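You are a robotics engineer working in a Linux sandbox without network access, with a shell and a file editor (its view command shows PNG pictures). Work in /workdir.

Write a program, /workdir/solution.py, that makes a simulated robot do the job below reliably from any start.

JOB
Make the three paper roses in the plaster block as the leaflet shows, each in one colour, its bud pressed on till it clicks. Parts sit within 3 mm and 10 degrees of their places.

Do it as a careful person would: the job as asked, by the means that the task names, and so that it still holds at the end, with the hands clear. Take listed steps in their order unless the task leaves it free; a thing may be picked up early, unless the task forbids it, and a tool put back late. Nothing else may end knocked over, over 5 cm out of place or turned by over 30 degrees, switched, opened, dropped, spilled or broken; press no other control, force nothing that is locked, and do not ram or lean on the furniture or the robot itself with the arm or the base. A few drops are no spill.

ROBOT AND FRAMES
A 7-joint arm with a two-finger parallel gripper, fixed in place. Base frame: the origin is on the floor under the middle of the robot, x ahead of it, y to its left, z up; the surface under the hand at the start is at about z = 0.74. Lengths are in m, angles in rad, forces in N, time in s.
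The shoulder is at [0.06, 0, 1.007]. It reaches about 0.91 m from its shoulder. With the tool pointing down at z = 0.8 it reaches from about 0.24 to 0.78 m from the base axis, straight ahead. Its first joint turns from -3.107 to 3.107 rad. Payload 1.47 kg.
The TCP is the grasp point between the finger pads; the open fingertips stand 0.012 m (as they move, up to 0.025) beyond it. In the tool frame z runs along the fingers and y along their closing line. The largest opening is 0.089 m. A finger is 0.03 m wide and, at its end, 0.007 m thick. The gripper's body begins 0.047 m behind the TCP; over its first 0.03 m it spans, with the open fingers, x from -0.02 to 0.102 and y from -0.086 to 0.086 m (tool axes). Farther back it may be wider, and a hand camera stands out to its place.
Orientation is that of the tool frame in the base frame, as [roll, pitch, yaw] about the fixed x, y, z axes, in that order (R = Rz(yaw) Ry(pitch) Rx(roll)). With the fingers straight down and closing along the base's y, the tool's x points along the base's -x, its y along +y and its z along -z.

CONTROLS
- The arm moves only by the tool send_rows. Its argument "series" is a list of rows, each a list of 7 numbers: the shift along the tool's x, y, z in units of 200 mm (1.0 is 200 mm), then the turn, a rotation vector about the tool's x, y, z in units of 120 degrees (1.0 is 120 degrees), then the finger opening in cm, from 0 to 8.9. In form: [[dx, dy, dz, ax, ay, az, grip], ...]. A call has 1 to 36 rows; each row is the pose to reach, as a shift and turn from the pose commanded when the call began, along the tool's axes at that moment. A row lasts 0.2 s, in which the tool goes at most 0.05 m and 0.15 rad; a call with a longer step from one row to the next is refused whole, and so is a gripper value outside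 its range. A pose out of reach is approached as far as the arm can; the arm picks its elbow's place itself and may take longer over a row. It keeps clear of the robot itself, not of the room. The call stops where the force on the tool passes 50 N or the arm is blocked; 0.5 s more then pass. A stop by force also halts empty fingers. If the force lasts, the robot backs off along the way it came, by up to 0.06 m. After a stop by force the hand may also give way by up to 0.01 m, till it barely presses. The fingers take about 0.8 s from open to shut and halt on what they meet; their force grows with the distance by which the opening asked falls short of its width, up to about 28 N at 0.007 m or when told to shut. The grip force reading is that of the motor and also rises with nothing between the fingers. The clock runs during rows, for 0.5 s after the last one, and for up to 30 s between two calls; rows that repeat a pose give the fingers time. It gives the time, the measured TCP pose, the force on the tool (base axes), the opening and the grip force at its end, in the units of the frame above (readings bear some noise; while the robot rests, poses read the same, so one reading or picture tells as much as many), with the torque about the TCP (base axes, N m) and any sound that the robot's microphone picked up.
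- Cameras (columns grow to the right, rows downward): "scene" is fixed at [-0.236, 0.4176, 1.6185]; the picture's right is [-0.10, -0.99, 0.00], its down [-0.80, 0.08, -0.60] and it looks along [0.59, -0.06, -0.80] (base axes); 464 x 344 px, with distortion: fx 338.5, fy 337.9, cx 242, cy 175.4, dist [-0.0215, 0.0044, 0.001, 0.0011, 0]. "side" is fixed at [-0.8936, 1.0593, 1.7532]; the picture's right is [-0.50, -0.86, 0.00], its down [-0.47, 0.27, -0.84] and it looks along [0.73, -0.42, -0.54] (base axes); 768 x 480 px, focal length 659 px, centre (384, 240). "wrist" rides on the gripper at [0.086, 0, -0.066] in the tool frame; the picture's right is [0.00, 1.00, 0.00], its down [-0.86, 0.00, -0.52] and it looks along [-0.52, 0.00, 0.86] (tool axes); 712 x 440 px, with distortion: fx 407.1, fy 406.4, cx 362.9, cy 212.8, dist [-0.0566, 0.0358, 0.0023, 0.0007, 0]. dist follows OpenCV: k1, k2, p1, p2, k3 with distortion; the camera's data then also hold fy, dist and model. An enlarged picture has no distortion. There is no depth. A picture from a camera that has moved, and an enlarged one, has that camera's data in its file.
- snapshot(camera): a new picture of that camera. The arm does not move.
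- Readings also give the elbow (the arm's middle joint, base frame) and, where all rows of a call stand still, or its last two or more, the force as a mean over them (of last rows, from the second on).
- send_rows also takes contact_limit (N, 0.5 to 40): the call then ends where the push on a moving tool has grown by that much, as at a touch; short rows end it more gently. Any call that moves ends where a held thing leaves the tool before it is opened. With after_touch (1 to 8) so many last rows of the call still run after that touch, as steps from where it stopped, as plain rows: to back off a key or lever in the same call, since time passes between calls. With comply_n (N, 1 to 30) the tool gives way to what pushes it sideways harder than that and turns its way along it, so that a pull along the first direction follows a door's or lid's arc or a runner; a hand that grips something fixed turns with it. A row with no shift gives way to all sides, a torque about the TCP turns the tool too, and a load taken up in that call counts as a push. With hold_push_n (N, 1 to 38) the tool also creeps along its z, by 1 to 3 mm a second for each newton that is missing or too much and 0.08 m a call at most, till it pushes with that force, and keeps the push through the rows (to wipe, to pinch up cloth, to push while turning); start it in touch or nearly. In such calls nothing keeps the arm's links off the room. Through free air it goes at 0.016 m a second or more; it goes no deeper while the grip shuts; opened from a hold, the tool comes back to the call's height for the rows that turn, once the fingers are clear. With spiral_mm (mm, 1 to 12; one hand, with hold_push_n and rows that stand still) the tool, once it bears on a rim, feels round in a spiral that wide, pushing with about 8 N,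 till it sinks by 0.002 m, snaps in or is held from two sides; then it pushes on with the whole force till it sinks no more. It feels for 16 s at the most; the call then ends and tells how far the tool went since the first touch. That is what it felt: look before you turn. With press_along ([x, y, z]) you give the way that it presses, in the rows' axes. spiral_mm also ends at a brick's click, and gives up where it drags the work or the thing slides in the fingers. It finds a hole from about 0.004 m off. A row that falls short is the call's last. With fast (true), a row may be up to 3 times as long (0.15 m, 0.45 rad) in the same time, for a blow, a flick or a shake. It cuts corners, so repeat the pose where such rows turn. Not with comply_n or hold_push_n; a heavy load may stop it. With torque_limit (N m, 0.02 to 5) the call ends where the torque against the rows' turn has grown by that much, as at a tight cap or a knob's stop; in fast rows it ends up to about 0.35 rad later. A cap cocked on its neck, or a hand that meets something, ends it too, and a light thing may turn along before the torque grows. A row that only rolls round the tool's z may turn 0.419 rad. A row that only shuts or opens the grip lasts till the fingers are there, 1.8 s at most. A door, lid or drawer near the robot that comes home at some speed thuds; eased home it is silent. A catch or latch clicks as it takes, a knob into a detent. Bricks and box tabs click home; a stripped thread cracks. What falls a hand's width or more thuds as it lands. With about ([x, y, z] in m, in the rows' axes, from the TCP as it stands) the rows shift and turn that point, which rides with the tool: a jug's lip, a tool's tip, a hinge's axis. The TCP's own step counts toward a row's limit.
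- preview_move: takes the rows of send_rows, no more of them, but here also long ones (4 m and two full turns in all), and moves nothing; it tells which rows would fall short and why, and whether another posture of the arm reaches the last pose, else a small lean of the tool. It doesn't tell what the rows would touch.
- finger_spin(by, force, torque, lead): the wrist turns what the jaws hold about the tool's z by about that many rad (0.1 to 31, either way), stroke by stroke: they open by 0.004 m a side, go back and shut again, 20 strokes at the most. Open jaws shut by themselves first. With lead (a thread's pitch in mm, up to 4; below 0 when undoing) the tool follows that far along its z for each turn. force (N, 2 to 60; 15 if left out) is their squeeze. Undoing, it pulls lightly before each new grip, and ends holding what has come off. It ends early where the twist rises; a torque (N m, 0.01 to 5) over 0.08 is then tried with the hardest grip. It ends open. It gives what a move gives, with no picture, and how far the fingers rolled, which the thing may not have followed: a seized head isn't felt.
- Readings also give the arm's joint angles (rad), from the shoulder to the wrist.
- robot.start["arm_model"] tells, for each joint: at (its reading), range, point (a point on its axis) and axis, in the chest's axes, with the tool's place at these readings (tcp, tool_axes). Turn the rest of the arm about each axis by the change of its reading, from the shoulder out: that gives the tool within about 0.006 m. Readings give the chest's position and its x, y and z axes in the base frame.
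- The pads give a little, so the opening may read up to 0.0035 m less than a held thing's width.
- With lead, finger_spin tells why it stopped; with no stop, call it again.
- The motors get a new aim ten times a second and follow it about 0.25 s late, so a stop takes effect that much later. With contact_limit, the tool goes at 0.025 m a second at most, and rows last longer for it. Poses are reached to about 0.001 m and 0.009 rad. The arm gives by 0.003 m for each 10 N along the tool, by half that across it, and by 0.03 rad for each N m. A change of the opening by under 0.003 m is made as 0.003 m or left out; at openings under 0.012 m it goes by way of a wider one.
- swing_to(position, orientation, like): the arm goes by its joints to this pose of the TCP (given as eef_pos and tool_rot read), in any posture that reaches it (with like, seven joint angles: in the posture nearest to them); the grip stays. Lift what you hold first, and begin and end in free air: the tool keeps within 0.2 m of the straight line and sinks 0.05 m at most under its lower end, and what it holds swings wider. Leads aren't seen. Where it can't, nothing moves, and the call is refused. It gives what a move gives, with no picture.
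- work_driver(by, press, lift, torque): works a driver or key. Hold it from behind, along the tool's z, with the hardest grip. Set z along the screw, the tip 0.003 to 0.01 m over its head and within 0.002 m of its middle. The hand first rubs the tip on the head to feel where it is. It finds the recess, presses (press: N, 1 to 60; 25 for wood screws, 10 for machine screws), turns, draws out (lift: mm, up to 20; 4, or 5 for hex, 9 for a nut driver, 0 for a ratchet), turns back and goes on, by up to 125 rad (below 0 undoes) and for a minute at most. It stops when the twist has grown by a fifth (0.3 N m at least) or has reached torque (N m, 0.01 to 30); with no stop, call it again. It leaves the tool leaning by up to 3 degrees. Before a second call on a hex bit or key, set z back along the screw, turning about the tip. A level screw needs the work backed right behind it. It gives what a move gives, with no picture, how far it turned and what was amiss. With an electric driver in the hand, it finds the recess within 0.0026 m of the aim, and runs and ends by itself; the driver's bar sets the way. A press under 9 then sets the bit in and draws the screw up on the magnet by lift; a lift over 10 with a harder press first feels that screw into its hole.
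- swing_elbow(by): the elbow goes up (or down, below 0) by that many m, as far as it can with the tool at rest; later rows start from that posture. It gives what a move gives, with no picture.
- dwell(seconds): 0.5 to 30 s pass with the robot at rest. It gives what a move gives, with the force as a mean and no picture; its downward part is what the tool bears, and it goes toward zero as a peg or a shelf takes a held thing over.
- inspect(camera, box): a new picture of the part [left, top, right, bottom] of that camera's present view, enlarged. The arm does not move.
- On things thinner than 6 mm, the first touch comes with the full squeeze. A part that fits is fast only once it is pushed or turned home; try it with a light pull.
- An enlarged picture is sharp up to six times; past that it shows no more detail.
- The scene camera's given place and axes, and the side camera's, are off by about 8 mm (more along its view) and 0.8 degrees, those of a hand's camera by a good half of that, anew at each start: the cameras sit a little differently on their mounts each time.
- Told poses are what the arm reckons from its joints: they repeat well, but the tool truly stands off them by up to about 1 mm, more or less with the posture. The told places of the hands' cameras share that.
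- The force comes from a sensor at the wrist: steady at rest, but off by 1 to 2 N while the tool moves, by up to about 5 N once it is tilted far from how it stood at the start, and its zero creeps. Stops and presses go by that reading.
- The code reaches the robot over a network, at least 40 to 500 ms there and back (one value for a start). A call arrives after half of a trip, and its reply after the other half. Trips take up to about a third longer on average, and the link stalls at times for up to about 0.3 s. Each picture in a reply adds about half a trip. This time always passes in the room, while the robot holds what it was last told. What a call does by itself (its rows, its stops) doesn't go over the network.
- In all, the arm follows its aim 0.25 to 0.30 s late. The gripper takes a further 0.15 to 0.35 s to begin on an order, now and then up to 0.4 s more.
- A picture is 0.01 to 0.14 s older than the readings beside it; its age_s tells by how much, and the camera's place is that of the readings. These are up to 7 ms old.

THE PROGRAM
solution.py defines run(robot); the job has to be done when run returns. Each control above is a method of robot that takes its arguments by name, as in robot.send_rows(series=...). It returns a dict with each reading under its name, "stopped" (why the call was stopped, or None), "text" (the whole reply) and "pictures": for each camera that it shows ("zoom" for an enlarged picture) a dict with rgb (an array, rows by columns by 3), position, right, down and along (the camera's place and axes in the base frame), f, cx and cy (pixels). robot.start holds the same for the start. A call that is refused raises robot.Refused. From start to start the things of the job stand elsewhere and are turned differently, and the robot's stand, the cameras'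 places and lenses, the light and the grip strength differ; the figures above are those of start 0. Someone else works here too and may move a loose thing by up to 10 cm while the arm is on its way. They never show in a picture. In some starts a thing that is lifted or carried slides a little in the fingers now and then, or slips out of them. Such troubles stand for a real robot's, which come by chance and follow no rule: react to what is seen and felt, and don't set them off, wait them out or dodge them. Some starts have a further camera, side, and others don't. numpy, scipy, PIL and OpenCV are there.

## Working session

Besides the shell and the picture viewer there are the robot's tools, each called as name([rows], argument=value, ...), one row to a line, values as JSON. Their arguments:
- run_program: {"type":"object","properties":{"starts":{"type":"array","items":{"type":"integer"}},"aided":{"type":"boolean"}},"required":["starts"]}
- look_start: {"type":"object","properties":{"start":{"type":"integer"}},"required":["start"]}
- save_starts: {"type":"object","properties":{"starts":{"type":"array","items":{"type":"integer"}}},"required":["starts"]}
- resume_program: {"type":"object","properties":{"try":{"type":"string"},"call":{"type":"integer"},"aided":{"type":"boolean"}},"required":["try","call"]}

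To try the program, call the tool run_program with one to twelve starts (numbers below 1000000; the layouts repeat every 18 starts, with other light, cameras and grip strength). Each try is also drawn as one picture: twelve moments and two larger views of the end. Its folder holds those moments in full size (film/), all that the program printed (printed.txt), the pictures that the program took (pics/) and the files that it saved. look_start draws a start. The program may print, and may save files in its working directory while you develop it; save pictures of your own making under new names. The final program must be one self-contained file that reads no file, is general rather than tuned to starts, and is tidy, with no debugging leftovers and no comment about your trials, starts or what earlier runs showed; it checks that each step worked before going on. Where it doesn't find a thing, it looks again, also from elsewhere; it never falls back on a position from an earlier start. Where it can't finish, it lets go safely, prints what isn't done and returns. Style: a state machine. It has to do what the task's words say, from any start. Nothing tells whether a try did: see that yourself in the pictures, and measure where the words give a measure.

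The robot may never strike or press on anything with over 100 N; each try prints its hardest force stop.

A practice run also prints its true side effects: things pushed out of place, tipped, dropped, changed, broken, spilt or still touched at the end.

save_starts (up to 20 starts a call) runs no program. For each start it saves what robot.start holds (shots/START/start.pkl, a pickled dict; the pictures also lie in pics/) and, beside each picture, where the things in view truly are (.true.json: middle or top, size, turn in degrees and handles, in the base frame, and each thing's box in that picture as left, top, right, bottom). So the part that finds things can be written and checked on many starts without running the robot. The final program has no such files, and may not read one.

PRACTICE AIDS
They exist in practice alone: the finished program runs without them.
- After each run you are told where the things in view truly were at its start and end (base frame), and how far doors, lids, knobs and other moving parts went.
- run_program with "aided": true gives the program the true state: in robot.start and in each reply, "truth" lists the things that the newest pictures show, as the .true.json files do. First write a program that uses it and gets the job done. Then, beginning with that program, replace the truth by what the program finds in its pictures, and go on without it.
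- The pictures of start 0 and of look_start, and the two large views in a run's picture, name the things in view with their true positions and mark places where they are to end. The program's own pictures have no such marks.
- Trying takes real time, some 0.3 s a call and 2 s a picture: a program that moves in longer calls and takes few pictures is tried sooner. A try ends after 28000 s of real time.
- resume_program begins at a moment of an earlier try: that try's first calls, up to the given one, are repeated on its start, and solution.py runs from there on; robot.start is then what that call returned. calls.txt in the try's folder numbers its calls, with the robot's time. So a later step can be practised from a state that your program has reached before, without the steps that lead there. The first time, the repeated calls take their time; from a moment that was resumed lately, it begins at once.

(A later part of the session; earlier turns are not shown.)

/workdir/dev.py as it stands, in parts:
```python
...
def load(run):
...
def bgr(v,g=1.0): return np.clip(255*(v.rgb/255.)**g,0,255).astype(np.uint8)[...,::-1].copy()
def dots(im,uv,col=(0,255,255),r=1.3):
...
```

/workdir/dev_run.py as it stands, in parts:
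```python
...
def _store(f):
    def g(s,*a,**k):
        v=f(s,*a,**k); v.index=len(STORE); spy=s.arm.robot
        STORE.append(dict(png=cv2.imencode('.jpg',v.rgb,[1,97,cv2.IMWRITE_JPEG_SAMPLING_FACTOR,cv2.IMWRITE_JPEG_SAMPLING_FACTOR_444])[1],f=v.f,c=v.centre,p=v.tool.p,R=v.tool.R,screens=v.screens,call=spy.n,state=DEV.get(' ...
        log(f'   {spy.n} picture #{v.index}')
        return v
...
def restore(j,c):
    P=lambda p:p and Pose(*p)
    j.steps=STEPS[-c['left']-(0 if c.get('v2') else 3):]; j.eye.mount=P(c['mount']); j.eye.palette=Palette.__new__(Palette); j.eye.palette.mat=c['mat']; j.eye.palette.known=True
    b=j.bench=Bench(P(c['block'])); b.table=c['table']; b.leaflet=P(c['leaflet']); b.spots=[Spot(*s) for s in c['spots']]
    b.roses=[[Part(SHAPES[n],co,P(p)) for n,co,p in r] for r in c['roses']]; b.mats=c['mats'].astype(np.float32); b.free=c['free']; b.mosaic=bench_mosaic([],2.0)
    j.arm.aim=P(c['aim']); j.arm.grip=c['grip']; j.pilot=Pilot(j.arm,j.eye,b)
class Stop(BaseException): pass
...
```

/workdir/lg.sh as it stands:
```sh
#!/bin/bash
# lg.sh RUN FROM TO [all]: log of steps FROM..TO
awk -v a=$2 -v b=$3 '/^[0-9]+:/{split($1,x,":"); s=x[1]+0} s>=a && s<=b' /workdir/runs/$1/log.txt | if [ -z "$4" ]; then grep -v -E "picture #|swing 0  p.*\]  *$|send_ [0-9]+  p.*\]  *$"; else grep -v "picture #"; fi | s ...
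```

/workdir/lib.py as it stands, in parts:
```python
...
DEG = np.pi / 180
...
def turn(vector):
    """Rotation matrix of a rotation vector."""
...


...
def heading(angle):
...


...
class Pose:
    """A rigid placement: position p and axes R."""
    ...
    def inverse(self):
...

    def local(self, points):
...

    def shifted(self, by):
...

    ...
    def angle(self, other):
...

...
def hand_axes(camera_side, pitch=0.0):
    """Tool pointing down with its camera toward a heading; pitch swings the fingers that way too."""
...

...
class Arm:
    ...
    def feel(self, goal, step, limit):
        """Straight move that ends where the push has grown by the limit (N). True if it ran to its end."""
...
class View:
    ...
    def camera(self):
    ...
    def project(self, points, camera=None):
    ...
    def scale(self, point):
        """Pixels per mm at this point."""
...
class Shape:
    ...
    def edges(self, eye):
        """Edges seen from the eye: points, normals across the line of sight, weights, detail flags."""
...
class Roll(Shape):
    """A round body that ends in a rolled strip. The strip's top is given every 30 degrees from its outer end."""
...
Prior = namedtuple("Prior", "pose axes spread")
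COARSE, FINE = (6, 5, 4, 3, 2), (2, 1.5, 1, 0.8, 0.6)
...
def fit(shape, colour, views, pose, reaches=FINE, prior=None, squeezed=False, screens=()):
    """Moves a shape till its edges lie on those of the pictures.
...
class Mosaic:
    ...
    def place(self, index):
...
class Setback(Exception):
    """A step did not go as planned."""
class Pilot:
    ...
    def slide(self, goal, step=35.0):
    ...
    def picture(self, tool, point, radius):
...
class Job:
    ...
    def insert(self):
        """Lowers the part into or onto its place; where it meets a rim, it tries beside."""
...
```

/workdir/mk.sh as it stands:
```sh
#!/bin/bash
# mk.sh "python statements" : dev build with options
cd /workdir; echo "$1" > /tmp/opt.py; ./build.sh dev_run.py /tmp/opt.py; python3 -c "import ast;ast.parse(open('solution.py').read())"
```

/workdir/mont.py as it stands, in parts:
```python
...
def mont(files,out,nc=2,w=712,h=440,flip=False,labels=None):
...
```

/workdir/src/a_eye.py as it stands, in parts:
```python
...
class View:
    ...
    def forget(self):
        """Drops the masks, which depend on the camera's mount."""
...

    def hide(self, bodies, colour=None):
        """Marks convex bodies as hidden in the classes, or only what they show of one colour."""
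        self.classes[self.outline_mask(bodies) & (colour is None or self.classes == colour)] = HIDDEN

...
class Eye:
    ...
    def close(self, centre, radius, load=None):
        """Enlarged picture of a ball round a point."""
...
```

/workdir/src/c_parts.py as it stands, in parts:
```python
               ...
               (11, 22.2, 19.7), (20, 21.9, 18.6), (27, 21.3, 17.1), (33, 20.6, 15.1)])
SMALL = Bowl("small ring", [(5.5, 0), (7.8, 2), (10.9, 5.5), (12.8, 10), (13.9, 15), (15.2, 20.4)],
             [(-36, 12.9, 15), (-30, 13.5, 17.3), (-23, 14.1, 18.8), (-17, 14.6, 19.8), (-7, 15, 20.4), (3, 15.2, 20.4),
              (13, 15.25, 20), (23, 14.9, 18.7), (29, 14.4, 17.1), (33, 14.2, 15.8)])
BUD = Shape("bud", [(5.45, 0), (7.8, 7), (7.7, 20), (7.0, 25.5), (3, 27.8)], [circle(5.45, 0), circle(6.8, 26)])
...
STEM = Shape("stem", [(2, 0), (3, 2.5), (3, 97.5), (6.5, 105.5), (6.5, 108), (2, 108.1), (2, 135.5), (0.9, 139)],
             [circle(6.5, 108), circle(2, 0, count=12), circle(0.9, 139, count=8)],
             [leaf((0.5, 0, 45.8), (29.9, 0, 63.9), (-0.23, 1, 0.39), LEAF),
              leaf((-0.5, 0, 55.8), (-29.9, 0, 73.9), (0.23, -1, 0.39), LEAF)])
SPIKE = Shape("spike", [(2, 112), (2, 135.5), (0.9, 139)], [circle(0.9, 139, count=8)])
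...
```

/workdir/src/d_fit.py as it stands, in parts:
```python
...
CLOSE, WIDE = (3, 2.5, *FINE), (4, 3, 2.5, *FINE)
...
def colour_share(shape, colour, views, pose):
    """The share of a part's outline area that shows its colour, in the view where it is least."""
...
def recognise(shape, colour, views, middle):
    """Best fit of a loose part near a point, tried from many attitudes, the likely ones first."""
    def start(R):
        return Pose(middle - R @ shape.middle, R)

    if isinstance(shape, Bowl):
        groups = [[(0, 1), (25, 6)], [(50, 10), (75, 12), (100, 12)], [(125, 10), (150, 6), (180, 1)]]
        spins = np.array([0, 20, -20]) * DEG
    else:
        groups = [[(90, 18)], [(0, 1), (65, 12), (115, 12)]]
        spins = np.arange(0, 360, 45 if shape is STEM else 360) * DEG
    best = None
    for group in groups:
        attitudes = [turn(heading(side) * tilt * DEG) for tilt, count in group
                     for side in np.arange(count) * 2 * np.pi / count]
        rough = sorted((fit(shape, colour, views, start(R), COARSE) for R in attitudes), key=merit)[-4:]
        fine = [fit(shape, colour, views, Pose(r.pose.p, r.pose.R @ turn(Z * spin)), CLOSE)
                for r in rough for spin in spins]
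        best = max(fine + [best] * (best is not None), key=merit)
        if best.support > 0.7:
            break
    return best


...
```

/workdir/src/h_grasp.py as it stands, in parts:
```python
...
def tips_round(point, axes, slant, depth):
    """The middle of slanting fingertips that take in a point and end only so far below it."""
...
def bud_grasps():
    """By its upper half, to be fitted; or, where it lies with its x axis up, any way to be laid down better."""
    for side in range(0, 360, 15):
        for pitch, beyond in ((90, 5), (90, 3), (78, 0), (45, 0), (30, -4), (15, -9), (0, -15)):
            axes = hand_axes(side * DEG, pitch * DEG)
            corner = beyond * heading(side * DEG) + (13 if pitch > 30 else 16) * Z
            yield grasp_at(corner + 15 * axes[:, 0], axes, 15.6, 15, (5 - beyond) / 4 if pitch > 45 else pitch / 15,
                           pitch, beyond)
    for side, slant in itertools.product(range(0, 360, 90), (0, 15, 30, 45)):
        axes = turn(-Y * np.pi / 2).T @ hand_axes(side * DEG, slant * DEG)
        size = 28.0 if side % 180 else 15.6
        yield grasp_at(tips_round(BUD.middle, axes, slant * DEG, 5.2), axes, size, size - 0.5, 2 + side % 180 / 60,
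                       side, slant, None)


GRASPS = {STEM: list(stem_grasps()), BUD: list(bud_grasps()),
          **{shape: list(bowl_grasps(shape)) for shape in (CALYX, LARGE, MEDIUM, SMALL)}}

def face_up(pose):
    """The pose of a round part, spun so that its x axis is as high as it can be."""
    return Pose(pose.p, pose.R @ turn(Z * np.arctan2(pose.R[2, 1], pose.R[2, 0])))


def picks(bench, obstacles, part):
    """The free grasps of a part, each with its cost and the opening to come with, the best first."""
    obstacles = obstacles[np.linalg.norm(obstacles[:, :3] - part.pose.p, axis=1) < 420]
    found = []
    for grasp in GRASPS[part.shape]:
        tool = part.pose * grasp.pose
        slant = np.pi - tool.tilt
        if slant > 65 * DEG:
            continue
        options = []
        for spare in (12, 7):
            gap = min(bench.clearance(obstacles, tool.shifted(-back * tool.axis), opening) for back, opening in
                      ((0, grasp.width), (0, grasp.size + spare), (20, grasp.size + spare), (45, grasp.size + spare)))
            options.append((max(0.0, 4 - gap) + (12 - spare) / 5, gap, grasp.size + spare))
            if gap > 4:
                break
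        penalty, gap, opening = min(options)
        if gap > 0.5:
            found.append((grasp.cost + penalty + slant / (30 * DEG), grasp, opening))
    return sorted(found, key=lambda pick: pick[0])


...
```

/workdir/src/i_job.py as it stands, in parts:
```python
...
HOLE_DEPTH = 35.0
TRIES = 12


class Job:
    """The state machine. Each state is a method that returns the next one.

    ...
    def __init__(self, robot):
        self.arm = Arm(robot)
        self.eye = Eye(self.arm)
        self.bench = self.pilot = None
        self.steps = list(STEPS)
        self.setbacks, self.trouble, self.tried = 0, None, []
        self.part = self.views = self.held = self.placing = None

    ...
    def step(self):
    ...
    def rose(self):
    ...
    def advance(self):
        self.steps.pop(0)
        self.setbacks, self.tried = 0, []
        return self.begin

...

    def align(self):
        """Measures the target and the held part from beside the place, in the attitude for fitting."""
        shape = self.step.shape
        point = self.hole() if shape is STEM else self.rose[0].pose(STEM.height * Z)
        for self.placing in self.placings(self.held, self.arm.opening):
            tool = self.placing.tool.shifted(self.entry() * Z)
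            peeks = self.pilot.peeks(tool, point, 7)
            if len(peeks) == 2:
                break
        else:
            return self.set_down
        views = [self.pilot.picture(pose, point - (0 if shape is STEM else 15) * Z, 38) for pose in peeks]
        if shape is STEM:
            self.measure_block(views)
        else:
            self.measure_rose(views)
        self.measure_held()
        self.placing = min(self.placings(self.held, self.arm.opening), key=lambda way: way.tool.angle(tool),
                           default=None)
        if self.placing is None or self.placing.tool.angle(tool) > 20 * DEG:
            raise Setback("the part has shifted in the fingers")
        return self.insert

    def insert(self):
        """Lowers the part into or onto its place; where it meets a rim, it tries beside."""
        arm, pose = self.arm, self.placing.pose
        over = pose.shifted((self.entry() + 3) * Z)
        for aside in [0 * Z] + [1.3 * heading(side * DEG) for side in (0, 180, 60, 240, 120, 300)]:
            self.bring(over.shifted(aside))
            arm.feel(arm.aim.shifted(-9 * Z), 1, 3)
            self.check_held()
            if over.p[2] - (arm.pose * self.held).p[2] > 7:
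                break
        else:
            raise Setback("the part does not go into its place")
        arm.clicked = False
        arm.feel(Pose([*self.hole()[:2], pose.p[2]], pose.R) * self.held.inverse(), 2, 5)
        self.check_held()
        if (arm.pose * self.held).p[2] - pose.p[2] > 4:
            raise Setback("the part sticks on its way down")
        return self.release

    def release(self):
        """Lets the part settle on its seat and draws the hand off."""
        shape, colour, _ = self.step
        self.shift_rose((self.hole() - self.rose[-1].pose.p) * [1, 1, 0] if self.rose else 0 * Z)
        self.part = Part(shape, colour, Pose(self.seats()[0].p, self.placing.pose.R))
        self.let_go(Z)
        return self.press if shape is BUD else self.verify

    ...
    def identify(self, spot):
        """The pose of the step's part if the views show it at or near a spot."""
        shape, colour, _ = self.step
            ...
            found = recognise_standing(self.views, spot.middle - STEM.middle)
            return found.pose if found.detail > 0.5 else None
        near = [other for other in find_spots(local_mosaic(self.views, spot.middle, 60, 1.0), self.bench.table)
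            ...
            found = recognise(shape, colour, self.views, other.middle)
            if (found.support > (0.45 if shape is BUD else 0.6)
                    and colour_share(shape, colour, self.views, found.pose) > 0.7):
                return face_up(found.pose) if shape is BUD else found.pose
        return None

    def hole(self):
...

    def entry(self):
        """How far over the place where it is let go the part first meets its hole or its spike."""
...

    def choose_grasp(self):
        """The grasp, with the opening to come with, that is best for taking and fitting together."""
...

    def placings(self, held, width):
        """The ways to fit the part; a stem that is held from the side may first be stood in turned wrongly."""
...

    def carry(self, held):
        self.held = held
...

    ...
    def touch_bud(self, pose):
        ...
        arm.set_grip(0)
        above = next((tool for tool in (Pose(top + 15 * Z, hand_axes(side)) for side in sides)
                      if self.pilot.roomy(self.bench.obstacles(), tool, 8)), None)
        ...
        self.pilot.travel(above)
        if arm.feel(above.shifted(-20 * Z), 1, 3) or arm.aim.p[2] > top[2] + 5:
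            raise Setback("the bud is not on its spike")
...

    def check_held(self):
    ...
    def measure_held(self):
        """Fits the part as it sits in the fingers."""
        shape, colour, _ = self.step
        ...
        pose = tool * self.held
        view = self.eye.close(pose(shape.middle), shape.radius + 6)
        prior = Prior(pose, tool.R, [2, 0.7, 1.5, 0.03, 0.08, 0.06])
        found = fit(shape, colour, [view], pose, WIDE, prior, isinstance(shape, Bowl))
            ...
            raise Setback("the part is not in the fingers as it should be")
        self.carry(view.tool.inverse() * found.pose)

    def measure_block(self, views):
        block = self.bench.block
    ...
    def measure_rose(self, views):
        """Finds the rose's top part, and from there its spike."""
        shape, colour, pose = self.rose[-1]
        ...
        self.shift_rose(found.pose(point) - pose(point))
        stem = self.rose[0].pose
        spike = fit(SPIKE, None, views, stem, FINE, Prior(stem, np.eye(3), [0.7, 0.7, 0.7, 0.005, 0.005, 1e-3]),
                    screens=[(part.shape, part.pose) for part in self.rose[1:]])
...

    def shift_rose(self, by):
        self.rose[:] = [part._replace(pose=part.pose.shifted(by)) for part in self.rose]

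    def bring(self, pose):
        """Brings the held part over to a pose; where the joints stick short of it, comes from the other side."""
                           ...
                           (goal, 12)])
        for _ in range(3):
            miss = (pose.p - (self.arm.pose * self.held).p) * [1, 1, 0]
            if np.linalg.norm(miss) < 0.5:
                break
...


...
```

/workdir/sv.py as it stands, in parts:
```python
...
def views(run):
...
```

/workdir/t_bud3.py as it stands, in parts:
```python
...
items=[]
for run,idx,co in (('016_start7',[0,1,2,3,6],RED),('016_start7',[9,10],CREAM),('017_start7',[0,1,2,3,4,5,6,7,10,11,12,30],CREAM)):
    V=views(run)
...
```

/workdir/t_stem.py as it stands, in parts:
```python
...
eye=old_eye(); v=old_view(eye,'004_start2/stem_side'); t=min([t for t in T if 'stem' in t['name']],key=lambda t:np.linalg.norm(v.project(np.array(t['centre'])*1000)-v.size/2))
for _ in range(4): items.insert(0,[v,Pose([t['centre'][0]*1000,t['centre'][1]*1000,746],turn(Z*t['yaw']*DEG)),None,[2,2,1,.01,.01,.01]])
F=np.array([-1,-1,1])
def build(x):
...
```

View /workdir/v/a.png

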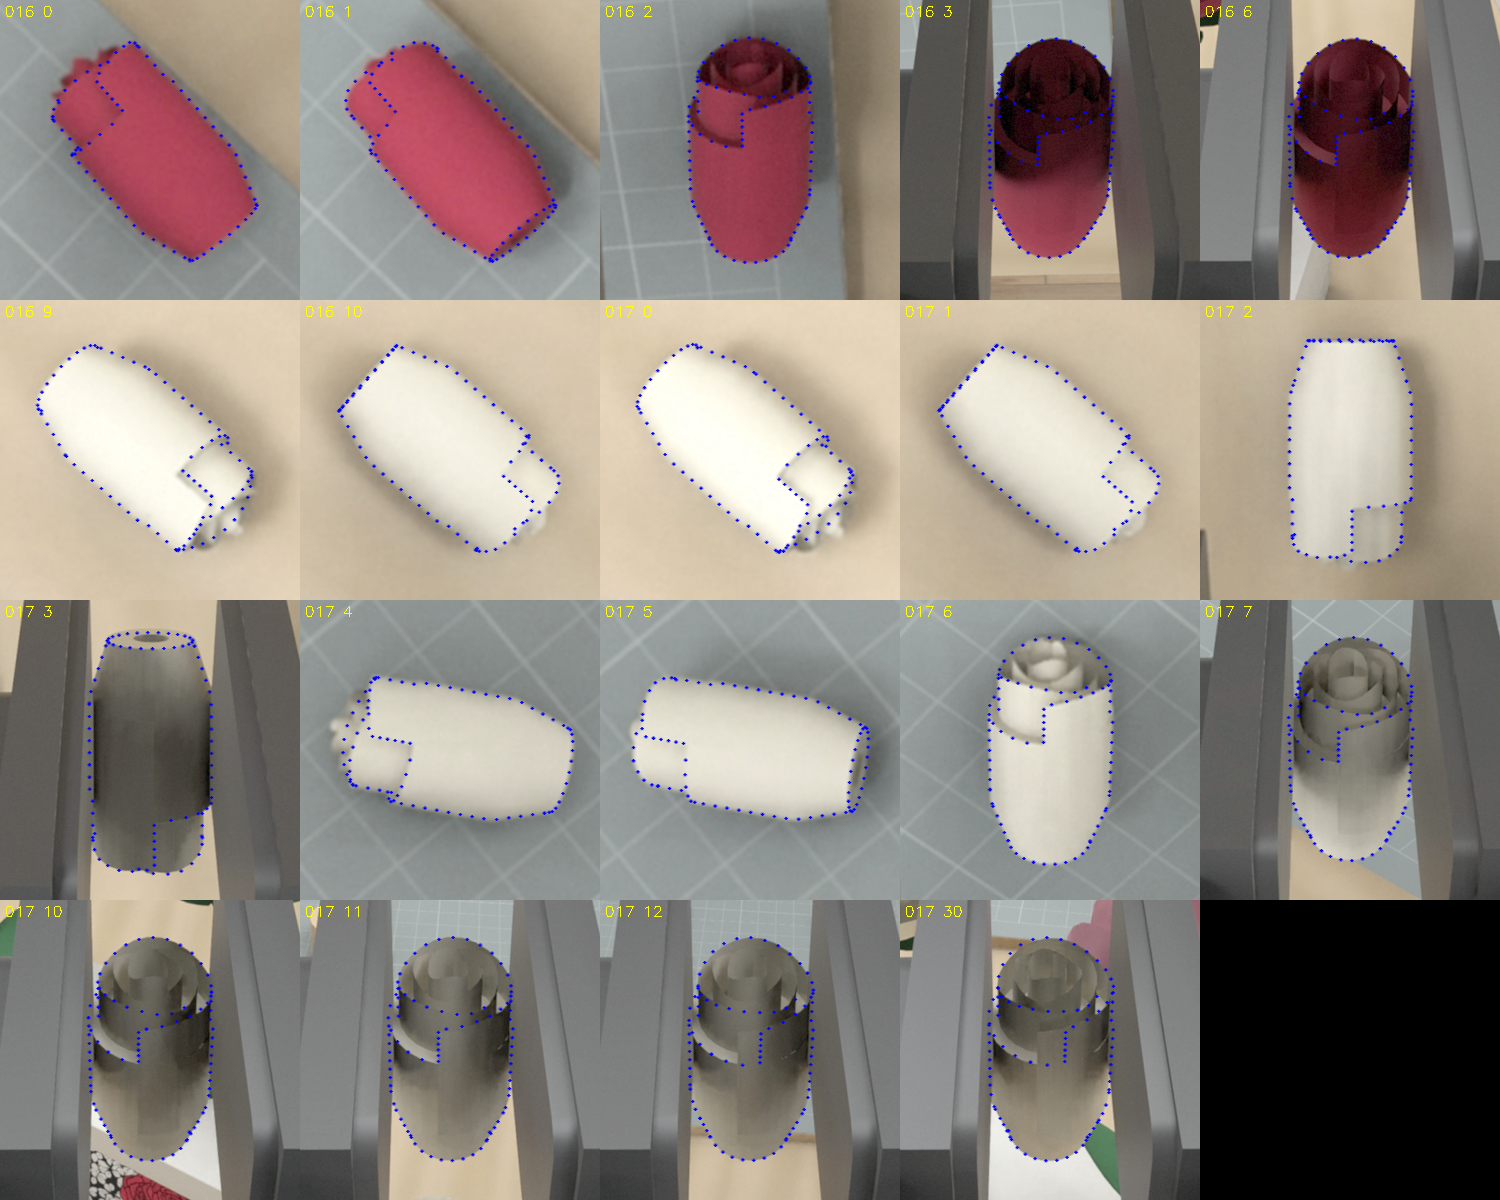

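```bash
cd /workdir && python3 - <<'E'
p='src/c_parts.py'; s=open(p).read()
import re
s=re.sub(r'BUD = .*\n','''BUD = Roll("bud", [(5.42, 0), (7.72, 7), (7.72, 20)], 1.56,
           [25.6, 26.3, 26.1, 24.8, 24.9, 25.8, 26.5, 26.3, 25.3, 24.9, 26.2, 27, 26.8, 26, 25.9])
BUD_LENGTH = 28.0
''',s)
open(p,'w').write(s)
E
cat > /tmp/t.py <<'E'
import sys; sys.path.insert(0,'/workdir')
from sv import *
ims=[]
for run,idx in (('016_start7',(4,5)),('017_start7',(8,9)),('017_start7',(28,29))):
    V=views(run); vs=[V[i] for i in idx]
    F={n:Pose(p,R) for n,p,R,s,d in vs[0].d['fits']}
    ring=F['small ring']; st=Pose(ring.p-123*Z)
    print(run,'ring',ring.p,'ring tip',ring(16*Z),'used',F['spike'](139*Z), [v.camera.p for v in vs])
    r=fit(SPIKE,None,vs,st,FINE,Prior(st,np.eye(3),[3,3,3,.005,.005,.001]),screens=[(SMALL,ring)])
    print('   loose',r.pose(139*Z),r.support)
    for v in vs:
        c=r.pose(135*Z); uv=v.project(c); h=v.scale(c)*10; k=375/(2*h)
        M=np.array([[1,0,-(uv[0]-h)],[0,1,-(uv[1]-h)]])*k
        im=cv2.warpAffine(bgr(v,0.7),M,(375,375),flags=cv2.INTER_CUBIC)
        for pose,col in ((r.pose,(255,0,0)),(F['spike'],(0,255,255))):
            P,N,W,D=SPIKE.edges(pose.local(v.camera.p)); dots(im,(v.project(pose(P))-uv+h)*k,col,1.3)
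        ims.append(im)
mont(ims,'v/a.png',4,375,375)
E
python3 /tmp/t.py
```

```text
016_start7 ring [290.56 397.16 876.45] ring tip [290.49 397.06 892.45] used [290.29 397.69 893.42] [array([ 201.86,  517.74, 1013.02]), array([ 154.67,  517.99, 1009.29])]
   loose [290.5  397.25 893.09] 0.8838005205153916
017_start7 ring [365.2  426.69 876.41] ring tip [365.25 426.41 892.41] used [363.77 428.94 892.51] [array([ 200.02,  511.09, 1006.44]), array([ 218.71,  577.96, 1014.79])]
   loose [366.19 425.35 892.07] 0.7548625989082955
017_start7 ring [367.99 426.22 876.95] ring tip [368.56 425.82 892.93] used [366.76 426.93 892.38] [array([ 509.69,  279.82, 1014.05]), array([ 529.61,  345.02, 1004.64])]
   loose [367.74 426.07 893.03] 0.769719720051286
```

View /workdir/v/a.png

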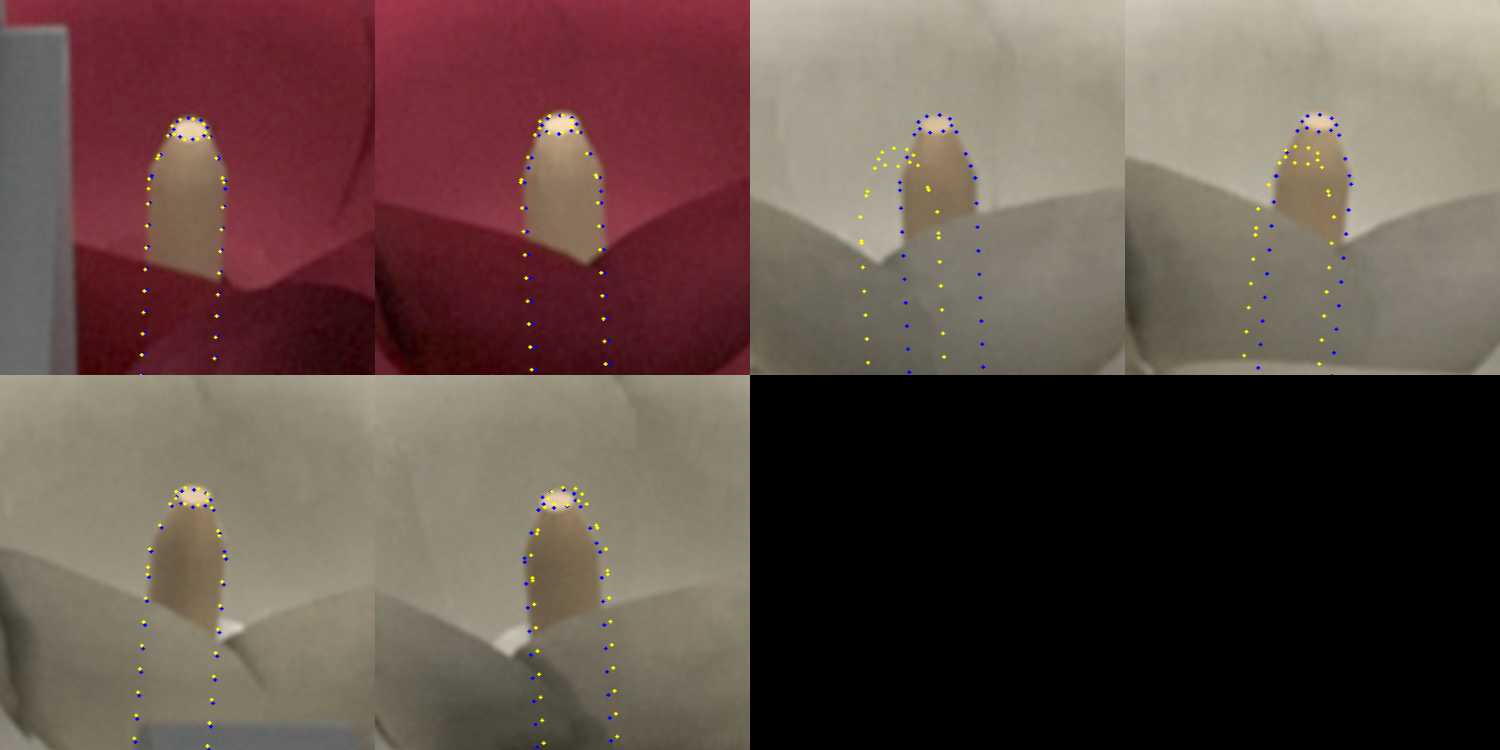

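```bash
cd /workdir && python3 - <<'E'
p='src/c_parts.py'; s=open(p).read()
s=s.replace("BUD_LENGTH = 28.0\n","")
open(p,'w').write(s)

p='src/d_fit.py'; s=open(p).read()
s=s.replace("spins = np.arange(0, 360, 45 if shape is STEM else 360) * DEG","spins = np.arange(0, 360, 20) * DEG")
s=s.replace('''        fine = [fit(shape, colour, views, Pose(r.pose.p, r.pose.R @ turn(Z * spin)), CLOSE)
                for r in rough for spin in spins]
''','''        fine = [fit(shape, colour, views, Pose(r.pose.p, r.pose.R @ turn(Z * spin)), CLOSE)
                for r in rough for spin in spins]
''')
open(p,'w').write(s)

p='src/h_grasp.py'; s=open(p).read()
s=s.replace('''def face_up(pose):
    """The pose of a round part, spun so that its x axis is as high as it can be."""
    return Pose(pose.p, pose.R @ turn(Z * np.arctan2(pose.R[2, 1], pose.R[2, 0])))


''','')
s=s.replace('''    found = []
    for grasp in GRASPS[part.shape]:
        tool = part.pose * grasp.pose
''','''    upward = Pose(0 * Z, turn(Z * np.arctan2(part.pose.R[2, 1], part.pose.R[2, 0]) * (part.shape is BUD)))
    found = []
    for grasp in GRASPS[part.shape]:
        grasp = grasp._replace(pose=upward * grasp.pose)
        tool = part.pose * grasp.pose
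''')
s=s.replace('''"""By its upper half, to be fitted; or, where it lies with its x axis up, any way to be laid down better."""''','''"""By its upper half, to be fitted; or any way, to be laid down better. Its upper side counts as x."""''')
s=s.replace("tips_round(BUD.middle, axes","tips_round(14 * Z, axes")
open(p,'w').write(s)

p='src/i_job.py'; s=open(p).read()
s=s.replace("return face_up(found.pose) if shape is BUD else found.pose","return found.pose")
s=s.replace("(found.support > (0.45 if shape is BUD else 0.6)\n                    and colour_share(shape, colour, self.views, found.pose) > 0.7):","found.support > 0.6 and colour_share(shape, colour, self.views, found.pose) > 0.7:")
a=s.index("    def align(self):"); b=s.index("    def release(self):")
s=s[:a]+'''    def align(self):
        """Measures the target from beside its place and the held part over it, in the attitude for fitting."""
        shape = self.step.shape
        for self.placing in self.placings(self.held, self.arm.opening):
            peeks = self.pilot.peeks(self.over(0) * self.held.inverse(), self.mouth(), 7)
            if len(peeks) == 2:
                break
        else:
            return self.set_down
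        views = [self.pilot.picture(pose, self.mouth() - (0 if shape is STEM else 15) * Z, 38) for pose in peeks]
        if shape is STEM:
            self.measure_block(views)
        else:
            self.measure_rose(views)
        self.adjust_placing()
        self.bring(self.over(HOVER))
        view = self.measure_held()
        if shape is not STEM:
            self.measure_spike(views + [view.behind(self.pilot.load)])
        self.adjust_placing()
        return self.insert

    def insert(self):
        """Lowers the part into or onto its place. Where it meets a rim, the next try goes beside."""
        arm, shape, pose = self.arm, self.step.shape, self.placing.pose
        aside = SEARCH[self.misses % len(SEARCH)] * (0.9 if shape is BUD else 1.3)
        over = self.over(3).shifted(aside)
        self.bring(over, 0.35 if shape is BUD else 0.5)
        arm.clicked = False
        arm.feel(arm.aim.shifted(-9 * Z), 1, 3 if shape is STEM else 5)
        self.check_held()
        sunk = over.p[2] - (arm.pose * self.held).p[2]
        if sunk < 7:
            self.misses += 1
            self.touched = self.mouth()[2] + 3 - sunk if abs(sunk - 3) < 2.5 else None
            self.pilot.slide(arm.aim.shifted(HOVER * Z), 6)
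            if self.misses % 5 == 0:
                raise Setback("the part does not go into its place")
            return self.align
        arm.feel(Pose([*self.hole()[:2], pose.p[2]], pose.R) * self.held.inverse(), 2, 5)
        self.check_held()
        if (arm.pose * self.held).p[2] - pose.p[2] > 4:
            raise Setback("the part sticks on its way down")
        return self.release

'''+s[b:]
a=s.index("    def entry(self):"); b=s.index("    def choose_grasp")
s=s[:a]+'''    def mouth(self):
        """Where the part first meets its place: at the hole's rim or the spike's tip."""
        return self.hole() if self.step.shape is STEM else self.rose[0].pose(STEM.height * Z)

    def over(self, height):
        """The part's pose for fitting, so far over the mouth."""
        return Pose(self.mouth() + height * Z, self.placing.pose.R)

'''+s[b:]
s=s.replace('''    def carry(self, held):''','''    def adjust_placing(self):
        """Keeps to the chosen way of fitting, with the latest measures."""
        tool, ways = self.placing.tool, self.placings(self.held, self.arm.opening)
        self.placing = min(ways, key=lambda way: way.tool.angle(tool), default=None)
        if self.placing is None or self.placing.tool.angle(tool) > 25 * DEG:
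            raise Setback("the part has shifted in the fingers")

    def carry(self, held):''')
s=s.replace('''        """Fits the part as it sits in the fingers."""''','''        """Fits the part as it sits in the fingers; gives the picture."""''')
s=s.replace("view = self.eye.close(pose(shape.middle), shape.radius + 6)","view = self.eye.close(pose(shape.middle), max(shape.radius + 6, 28))")
s=s.replace('''        self.carry(view.tool.inverse() * found.pose)
''','''        self.carry(view.tool.inverse() * found.pose)
        return view
''')
s=s.replace('''        """Finds the rose's top part, and from there its spike."""''','''        """Finds the rose by its top part."""''')
a=s.index("        stem = self.rose[0].pose\n        spike = fit("); b=s.index("    def shift_rose")
s=s[:a]+'''
    def measure_spike(self, views):
        """Finds the spike's tip; once the part has touched it, its height is known."""
        if self.touched:
            self.shift_rose((self.touched - self.mouth()[2]) * Z)
        stem = self.rose[0].pose
        prior = Prior(stem, np.eye(3), [1.2, 1.2, 0.2 if self.touched else 0.7, 0.005, 0.005, 1e-3])
        found = fit(SPIKE, None, views, stem, FINE, prior, screens=[(p.shape, p.pose) for p in self.rose[1:]])
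        if found.support > 0.5:
            self.shift_rose(found.pose(STEM.height * Z) - self.mouth())

'''+s[b:]
s=s.replace("def bring(self, pose):","def bring(self, pose, tolerance=3.0):").replace("        for _ in range(3):\n            miss","        for _ in range(4):\n            miss").replace("np.linalg.norm(miss) < 0.5:","np.linalg.norm(miss) < tolerance:")
s=s.replace("TRIES = 12\n","TRIES = 12\nHOVER = 20.0\nSEARCH = [0 * Z] * 2 + [radius * heading(side * DEG) for radius, first in ((1, 0), (1.8, 30))\n                        for side in first + np.array([0, 180, 60, 240, 120, 300])]\n")
s=s.replace("self.setbacks, self.trouble, self.tried = 0, None, []","self.setbacks, self.misses, self.tried = 0, 0, []").replace("self.part = self.views = self.held = self.placing = None","self.part = self.views = self.held = self.placing = self.touched = self.trouble = None")
s=s.replace("self.setbacks, self.tried = 0, []","self.setbacks, self.misses, self.tried, self.touched = 0, 0, [], None")
s=s.replace("arm.aim.p[2] > top[2] + 5","arm.aim.p[2] > top[2] + 7").replace("Pose(top + 15 * Z, hand_axes(side))","Pose(top + 16 * Z, hand_axes(side))")
s=s.replace("prior = Prior(pose, tool.R, [2, 0.7, 1.5, 0.03, 0.08, 0.06])","prior = Prior(pose, tool.R, [2, 0.7, 1.5, 0.1 if shape is BUD else 0.03, 0.08, 0.06])")
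open(p,'w').write(s)

p='src/a_eye.py'; s=open(p).read()
s=s.replace('''    def hide(self, bodies''','''    def behind(self, load):
        """This view, for things that lie behind the hand's load."""
        self.screens.append(load)
        self.forget()
        return self

    def hide(self, bodies''')
open(p,'w').write(s)

p='dev_run.py'; s=open(p).read()
s=s.replace("    j.arm.aim=P(c['aim'])","""    if not c.get('v2'):
        for r in b.roses:
            if r:
                by=(r[3+(len(r)>4)].pose.p-r[0].pose.p)*[1,1,0]; r[:]=[p._replace(pose=Pose([*(r[0].pose.p+by)[:2],p.pose.p[2]],p.pose.R)) for p in r]
    j.arm.aim=P(c['aim'])""")
s=s.replace("screens=v.screens,","screens=list(v.screens),")
open(p,'w').write(s)
E
./mk.sh "DEV['resume']=('016_start7',16); TRIES=2"
```

```text
(no output)
```

resume_program(try="016_start7", call=680)

```text
start 7: the program crashed; ended at 1159 s after 136 calls; force stops 1, the hardest at 65 N; side effects: none; picture: runs/018_start7/film.png
truly, at the start (base frame, m): plaster block middle [0.365, 0.428, 0.765], turned -157.0 degrees; rose stem middle [0.143, 0.729, 0.815], turned -44.0 degrees; green calyx middle [0.142, 0.598, 0.763], turned -44.0 degrees; red large petal ring middle [0.218, 0.516, 0.758], turned 133.0 degrees; red medium petal ring middle [0.579, 0.166, 0.757], turned -61.0 degrees; red small petal ring middle [0.13, 0.39, 0.752], turned -80.0 degrees; rose stem middle [0.273, 0.604, 0.815], turned -44.0 degrees; green calyx middle [0.141, 0.467, 0.763], turned -44.0 degrees; cream large petal ring middle [0.208, 0.666, 0.767], turned -44.0 degrees; cream medium petal ring middle [0.448, 0.127, 0.756], turned 171.0 degrees; cream small petal ring middle [0.587, 0.369, 0.756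], turned 143.0 degrees; rose stem middle [0.595, 0.304, 0.815], turned -41.0 degrees; green calyx middle [0.731, 0.186, 0.763], turned -41.0 degrees; pink large petal ring middle [0.532, 0.232, 0.767], turned -41.0 degrees; pink medium petal ring middle [0.153, 0.807, 0.753], turned 141.0 degrees; pink small petal ring middle [0.646, 0.079, 0.756], turned -33.0 degrees
truly, at the end (base frame, m): plaster block middle [0.365, 0.428, 0.765], turned -157.0 degrees; rose stem middle [0.44, 0.458, 0.824], turned 22.0 degrees; green calyx middle [0.29, 0.397, 0.868], turned 83.0 degrees; red large petal ring middle [0.291, 0.397, 0.877], turned 53.0 degrees; red medium petal ring middle [0.291, 0.397, 0.883], turned -96.0 degrees; red small petal ring middle [0.291, 0.397, 0.888], turned -127.0 degrees; rose stem middle [0.366, 0.427, 0.824], turned 23.0 degrees; green calyx middle [0.367, 0.426, 0.868], turned 143.0 degrees; cream large petal ring middle [0.368, 0.425, 0.877], turned -68.0 degrees; cream medium petal ring middle [0.368, 0.425, 0.883], turned -97.0 degrees; cream small petal ring middle [0.368, 0.425, 0.888], turned 172.0 degrees; rose stem middle [0.291, 0.397, 0.824], turned 23.0 degrees; green calyx middle [0.442, 0.458, 0.868], turned 84.0 degrees; pink large petal ring middle [0.442, 0.458, 0.877], turned -66.0 degrees; pink medium petal ring middle [0.443, 0.457, 0.883], turned 24.0 degrees; pink small petal ring middle [0.443, 0.457, 0.888], turned -5.0 degrees
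SETBACK 17:align bud call 763: the arm did not get there
SETBACK 17:press bud call 780: the force on the tool passed its limit at 65 N (the readings are from after the stop); the commanded pose is n
SETBACK 17:locate bud call 815: the part is not to be seen
Stopped because the part is not to be seen. Not done: bud of the pink rose, check of the red rose, check of the cream rose, check of the pink rose.
END left 4 calls 816 pictures 34 t 1159 real 290 cpu 12
Traceback (most recent call last):
  File "solution.py", line 1987, in run
    pickle.dump(dict(views=STORE,mount=(job.eye.mount.p,job.eye.mount.R),mat=job.eye.palette and job.eye.palette.mat),open('store.pkl','wb'))
    ~~~~~~~~~~~^^^^^^^^^^^^^^^^^^^^^^^^^^^^^^^^^^^^^^^^^^^^^^^^^^^^^^^^^^^^^^^^^^^^^^^^^^^^^^^^^^^^^^^^^^^^^^^^^^^^^^^^^^^^^^^^^^^^^^^^^^^^^^
AttributeError: Can't get local object 'Spy.__getattr__.<locals>.call'
```

```bash
cd /workdir && ./lg.sh 018_start7 16 17 all | grep -v "^ [0-9]* swing" | awk '/16:align bud 1 call 7/{f=1} f' | cut -c1-200 | head -90; tail -n 75 runs/018_start7/calls.txt | head -3
```

```text
16:align bud 1 call 716 t 1021 real 64
 717 send_ 7 p [ 587.9 107.7 1028.1] w 15.7 F [-0.7 -0.5 -0.1] 
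 721 send_ 5 p [277.3 454.3 931.9] w 15.7 F [-0.7 0.3 1.2] 
 723 send_ 3 p [310.3 484.9 932. ] w 15.7 F [-0.7 0.6 0.8] 
 fit small ring #[8, 9] sup 0.79 det 0.34 n 201 [364.96 426.69 876.7 ] tilt 0.9 spin 52.7 moved [-0.54 0.56 -0.89] 0.7deg
 725 send_ 6 p [351. 441.8 941. ] w 15.7 F [-0.7 0.5 0.9] 
 bring (0.0s) err [-0.12 0.05 0.19] part err [-0.13 -0.01 0.22] at [364.72 426.49 913.14] seat [364.86 426.51 886.92] cost 3.7 x [-0. 0. 1.] z [ 0.68 -0.73 0. ]
 fit bud #[10] sup 0.84 det 0.79 n 66 [364.79 426.57 913.04] tilt 0.2 spin 143.6 moved [ 0.02 0.07 -0.1 ] 0.7deg
 measure_held (0.0s) held [-28.01 0.26 20.47] axis [1. 0. 0.]
 fit spike #[8, 9, 10] sup 0.90 det 0.00 n 80 [365.16 426.31 753.98] tilt 0.1 spin 23.5 moved [ 0.2 -0.44 0.07] 0.0deg
16:insert bud 1 call 726 t 1035 real 85
 727 send_ 5 p [352.1 441.6 924. ] w 15.7 F [-0.7 0.4 1.1] 
 728 send_ 5 p [351.7 441.7 924.1] w 15.7 F [-0.7 0.6 0.9] 
 729 send_ 5 p [351.4 440.9 924.6] w 15.7 F [-0.7 0.5 1. ] 
 730 send_ 5 p [351.3 441.9 924.4] w 15.7 F [-0.9 0.4 1. ] 
 731 send_ 5 p [351.5 441.7 924.2] w 15.7 F [-0.7 0.4 1. ] 
 bring (0.0s) err [-0.01 0.28 0.21] part err [0.09 0.26 0.27] at [365.14 426.31 896.26] seat [365.06 426.07 886.98] cost 3.7 x [0. 0. 1.] z [ 0.67 -0.74 0. ]
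 732 send_ 9 {'contact_limit': 5} p [351.5 441.6 915. ] w 15.7 F [-0.8 0.5 1. ] 
 733 send_ 2 {'contact_limit': 5} p [350.4 443.9 915.3] w 15.7 F [-0.6 0.5 1.1] 
16:release bud 1 call 733 t 1047 real 104
 734 send_ 2 p [350.5 443.8 915.3] w 25.2 F [-0.6 0.5 1.2] 
 735 send_ 6 p [350.6 443.6 965.2] w 25.2 F [-0.9 0.7 0.8] 
16:press bud 1 call 735 t 1050 real 110
 736 send_ 2 p [350.6 443.6 965.2] w 0.0 F [-0.9 0.7 0.9] 
 737 send_ 4 p [ 351. 443.4 1067.8] w 0.0 F [-0.9 0.4 1. ] 
 740 send_ 4 p [363.5 428.2 949.4] w 0.0 F [-0.8 -0.8 0.5] 
 741 send_ 20 {'contact_limit': 3} p [364.4 428.2 936.4] w 0.0 F [-1. -0.7 1.2] STOP 17 
 742 send_ 3 {'contact_limit': 36} p [364.8 428.7 936.2] w 0.0 F [-1.1 -0.8 3.8] 
 743 send_ 3 {'contact_limit': 36} p [364.7 428.9 936.1] w 0.0 F [-1.1 -0.7 6.2] 
 744 send_ 3 {'contact_limit': 36} p [364.8 429. 935.9] w 0.0 F [-0.9 -0.8 9.1] 
 745 send_ 3 {'contact_limit': 36} p [365.3 429.8 935.5] w 0.0 F [-1. -0.9 11.2] 
 746 send_ 3 {'contact_limit': 36} p [365.7 429.5 934.7] w 0.0 F [-1. -0.5 12.1] 
 747 send_ 3 {'contact_limit': 36} p [366.1 430.5 933.5] w 0.0 F [-1. -0.9 13.2] ['heard: snap']
 748 send_ 13 p [363.8 427.7 976.5] w 0.0 F [-1. -0.6 0.3] 
17:locate bud 2 call 748 t 1073 real 161
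 749 send_ 7 p [395.5 274.2 909.7] w 0.0 F [-1.7 0.5 0.6] 
 751 send_ 5 p [454.4 181.9 909.3] w 0.0 F [-1.5 0.9 0.8] 
 recognise bud #[11, 12] sup 0.67 det 0.64 n 174 [466.48 269.02 744.27] tilt 69.9 spin 126.6 
17:grasp bud 2 call 752 t 1077 real 170
 choose_grasp (0.4s) cost 0.0 open 28 in part: [16.4 11.9 28. ] tilt 90.0 spin 36.0 tool [484.95 263.22 772.9 ] tilt 159.9 spin 162.6
 753 send_ 2 p [454.3 181.9 909.3] w 28.1 F [-1.7 0.8 0.6] 
 754 send_ 9 p [469.4 268.2 814.7] w 28.1 F [-0.9 -0.3 0.8] 
 fit bud #[13] sup 0.77 det 0.73 n 91 [465.98 268.78 745.26] tilt 70.3 spin 128.2 moved [-0.43 -0.07 0.91] 1.4deg
 756 send_ 2 p [476.1 265.8 796.4] w 28.1 F [-1. -0.2 0.6] 
 757 send_ 9 {'contact_limit': 4} p [484.5 262.4 773.7] w 28.1 F [-0.9 -0.1 0.8] 
 758 send_ 2 p [484.4 262.5 773.6] w 15.1 F [-1. -0.1 0.9] 
 759 send_ 6 p [484.6 263.4 828.4] w 15.1 F [-1.1 -0.1 0.5] 
 fit bud #[14] sup 0.50 det 0.09 n 54 [463.74 269.6 800.8 ] tilt 70.0 spin 127.2 moved [-2.38 0.18 0.81] 2.2deg
 measure_held (0.0s) held [-29.95 0.33 18.39] axis [ 1. -0.03 0. ]
17:align bud 2 call 760 t 1091 real 184
 761 send_ 2 p [484.4 262.9 862.1] w 15.1 F [-0.9 0. 0.4] 
 REFUSED 763 swing_to it found no way there; nothing moved
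SETBACK 17:align bud call 763: the arm did not get there
17:recover bud 2 call 763 t 1095 real 190
 764 send_ 2 p [560.3 388.9 879.4] w 15.1 F [-2.4 1.6 0.8] 
 765 send_ 6 p [560.4 389.2 924.7] w 15.1 F [-2.2 1.6 0.9] 
 fit bud #[15] sup 0.59 det 0.11 n 60 [550.44 392.48 891.5 ] tilt 42.6 spin -171.8 moved [ 0.28 -0.28 0.32] 2.9deg
 measure_held (0.0s) held [-29.64 0.14 18.27] axis [ 1. 0.01 -0.01]
17:align bud 2 call 766 t 1098 real 195
 769 send_ 3 p [406.3 351.5 928.3] w 15.1 F [-3.3 1.5 0.4] 
 fit small ring #[16, 17] sup 0.83 det 0.23 n 262 [439.46 460.57 878.43] tilt 0.8 spin 53.6 moved [ 0.36 -0.43 0.79] 0.9deg
 771 send_ 9 p [439.3 443. 944.4] w 15.1 F [-3.3 1.4 0.4] 
 bring (0.0s) err [-0.07 0.63 0.18] part err [-0.05 0.68 0.21] at [439.16 461.1 914.66] seat [439.23 460.44 887.45] cost 2.6 x [-0.01 0.01 1. ] z [-0.03 1. -0.01]
 fit bud #[18] sup 0.72 det 0.58 n 61 [439.23 461.12 914.75] tilt 0.3 spin -134.9 moved [-0. 0.04 0.09] 8.0deg
 measure_held (0.0s) held [-29.58 0.19 18.24] axis [ 1. 0. -0.]
 fit spike #[16, 17, 18] sup 0.90 det 0.00 n 66 [439.75 461.5 755.78] tilt 0.1 spin 22.9 moved [0.33 0.97 0.34] 0.0deg
17:insert bud 2 call 772 t 1106 real 209
 773 send_ 6 p [437.4 443.3 927.6] w 15.1 F [-3.4 2.1 0.4] 
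 bring (0.0s) err [-0.16 -0.1 0.16] part err [-0.05 -0.15 0.13] at [439.5 461.25 897.92] seat [439.57 461.41 887.78] cost 2.5 x [-0. 0. 1.] z [ 0.1 1. -0. ]
 774 send_ 9 {'contact_limit': 5} p [437.7 444. 918.5] w 15.1 F [-3.2 2. 0.6] 
 775 send_ 2 {'contact_limit': 5} p [435.7 441.7 917.6] w 15.1 F [-3.1 1.7 0.7] 
17:release bud 2 call 775 t 1111 real 223
 776 send_ 2 p [435.6 441.7 917.6] w 25.2 F [-3.2 1.8 0.7] 
 777 send_ 6 p [436. 441.5 967.5] w 25.2 F [-3.3 1.8 0.4] 
17:press bud 2 call 777 t 1114 real 228
 778 send_ 2 p [435.9 441.5 967.6] w 0.0 F [-3.4 2.1 0.6] 
 779 send_ 6 p [ 436. 441.6 1137.4] w 0.0 F [-3.1 2.1 0.6] 
SETBACK 17:press bud call 780: the force on the tool passed its limit at 65 N (the readings are from after the stop); the commanded pose is n
17:recover bud 2 call 780 t 1119 real 235
 781 send_ 2 p [401.5 526.2 891.6] w 18.8 F [-2.1 0.2 0.3] 
 782 send_ 6 p [404.8 512.1 935.6] w 18.8 F [-2.1 0.3 0.3] 
17:survey bud 2 call 782 t 1123 real 238
 783 send_ 4 p [ 406. 510.9 1034.1] w 18.8 F [-2.1 0.3 0.1] 
 786 send_ 2 p [ 85.6 -504.5 1104.1] w 18.8 F [-1.2 0.3 0.6] 
 788 send_ 5 p [ 199.1 -485.8 1103.6] w 18.8 F [-1.1 0.3 0.8] 
 790 send_ 5 p [ 304.7 -442. 1103.2] w 18.8 F [-1.4 0.4 0.6] 
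 792 send_ 5 p [ 397.7 -375.4 1103.4] w 18.8 F [-1.4 0.5 0.3] 
 794 send_ 5 p [ 473.8 -289.6 1103.5] w 18.8 F [-1.6 0.3 0.4] 
 796 send_ 5 p [ 528.7 -189.6 1103.4] w 18.8 F [-1.7 0.2 0.2] 
 798 send_ 5 p [ 558.8 -79.3 1103.3] w 18.8 F [-1.7 -0.2 0.2] 
741 1062.7 s send_rows
742 1063.9 s send_rows
743 1065.2 s send_rows
```

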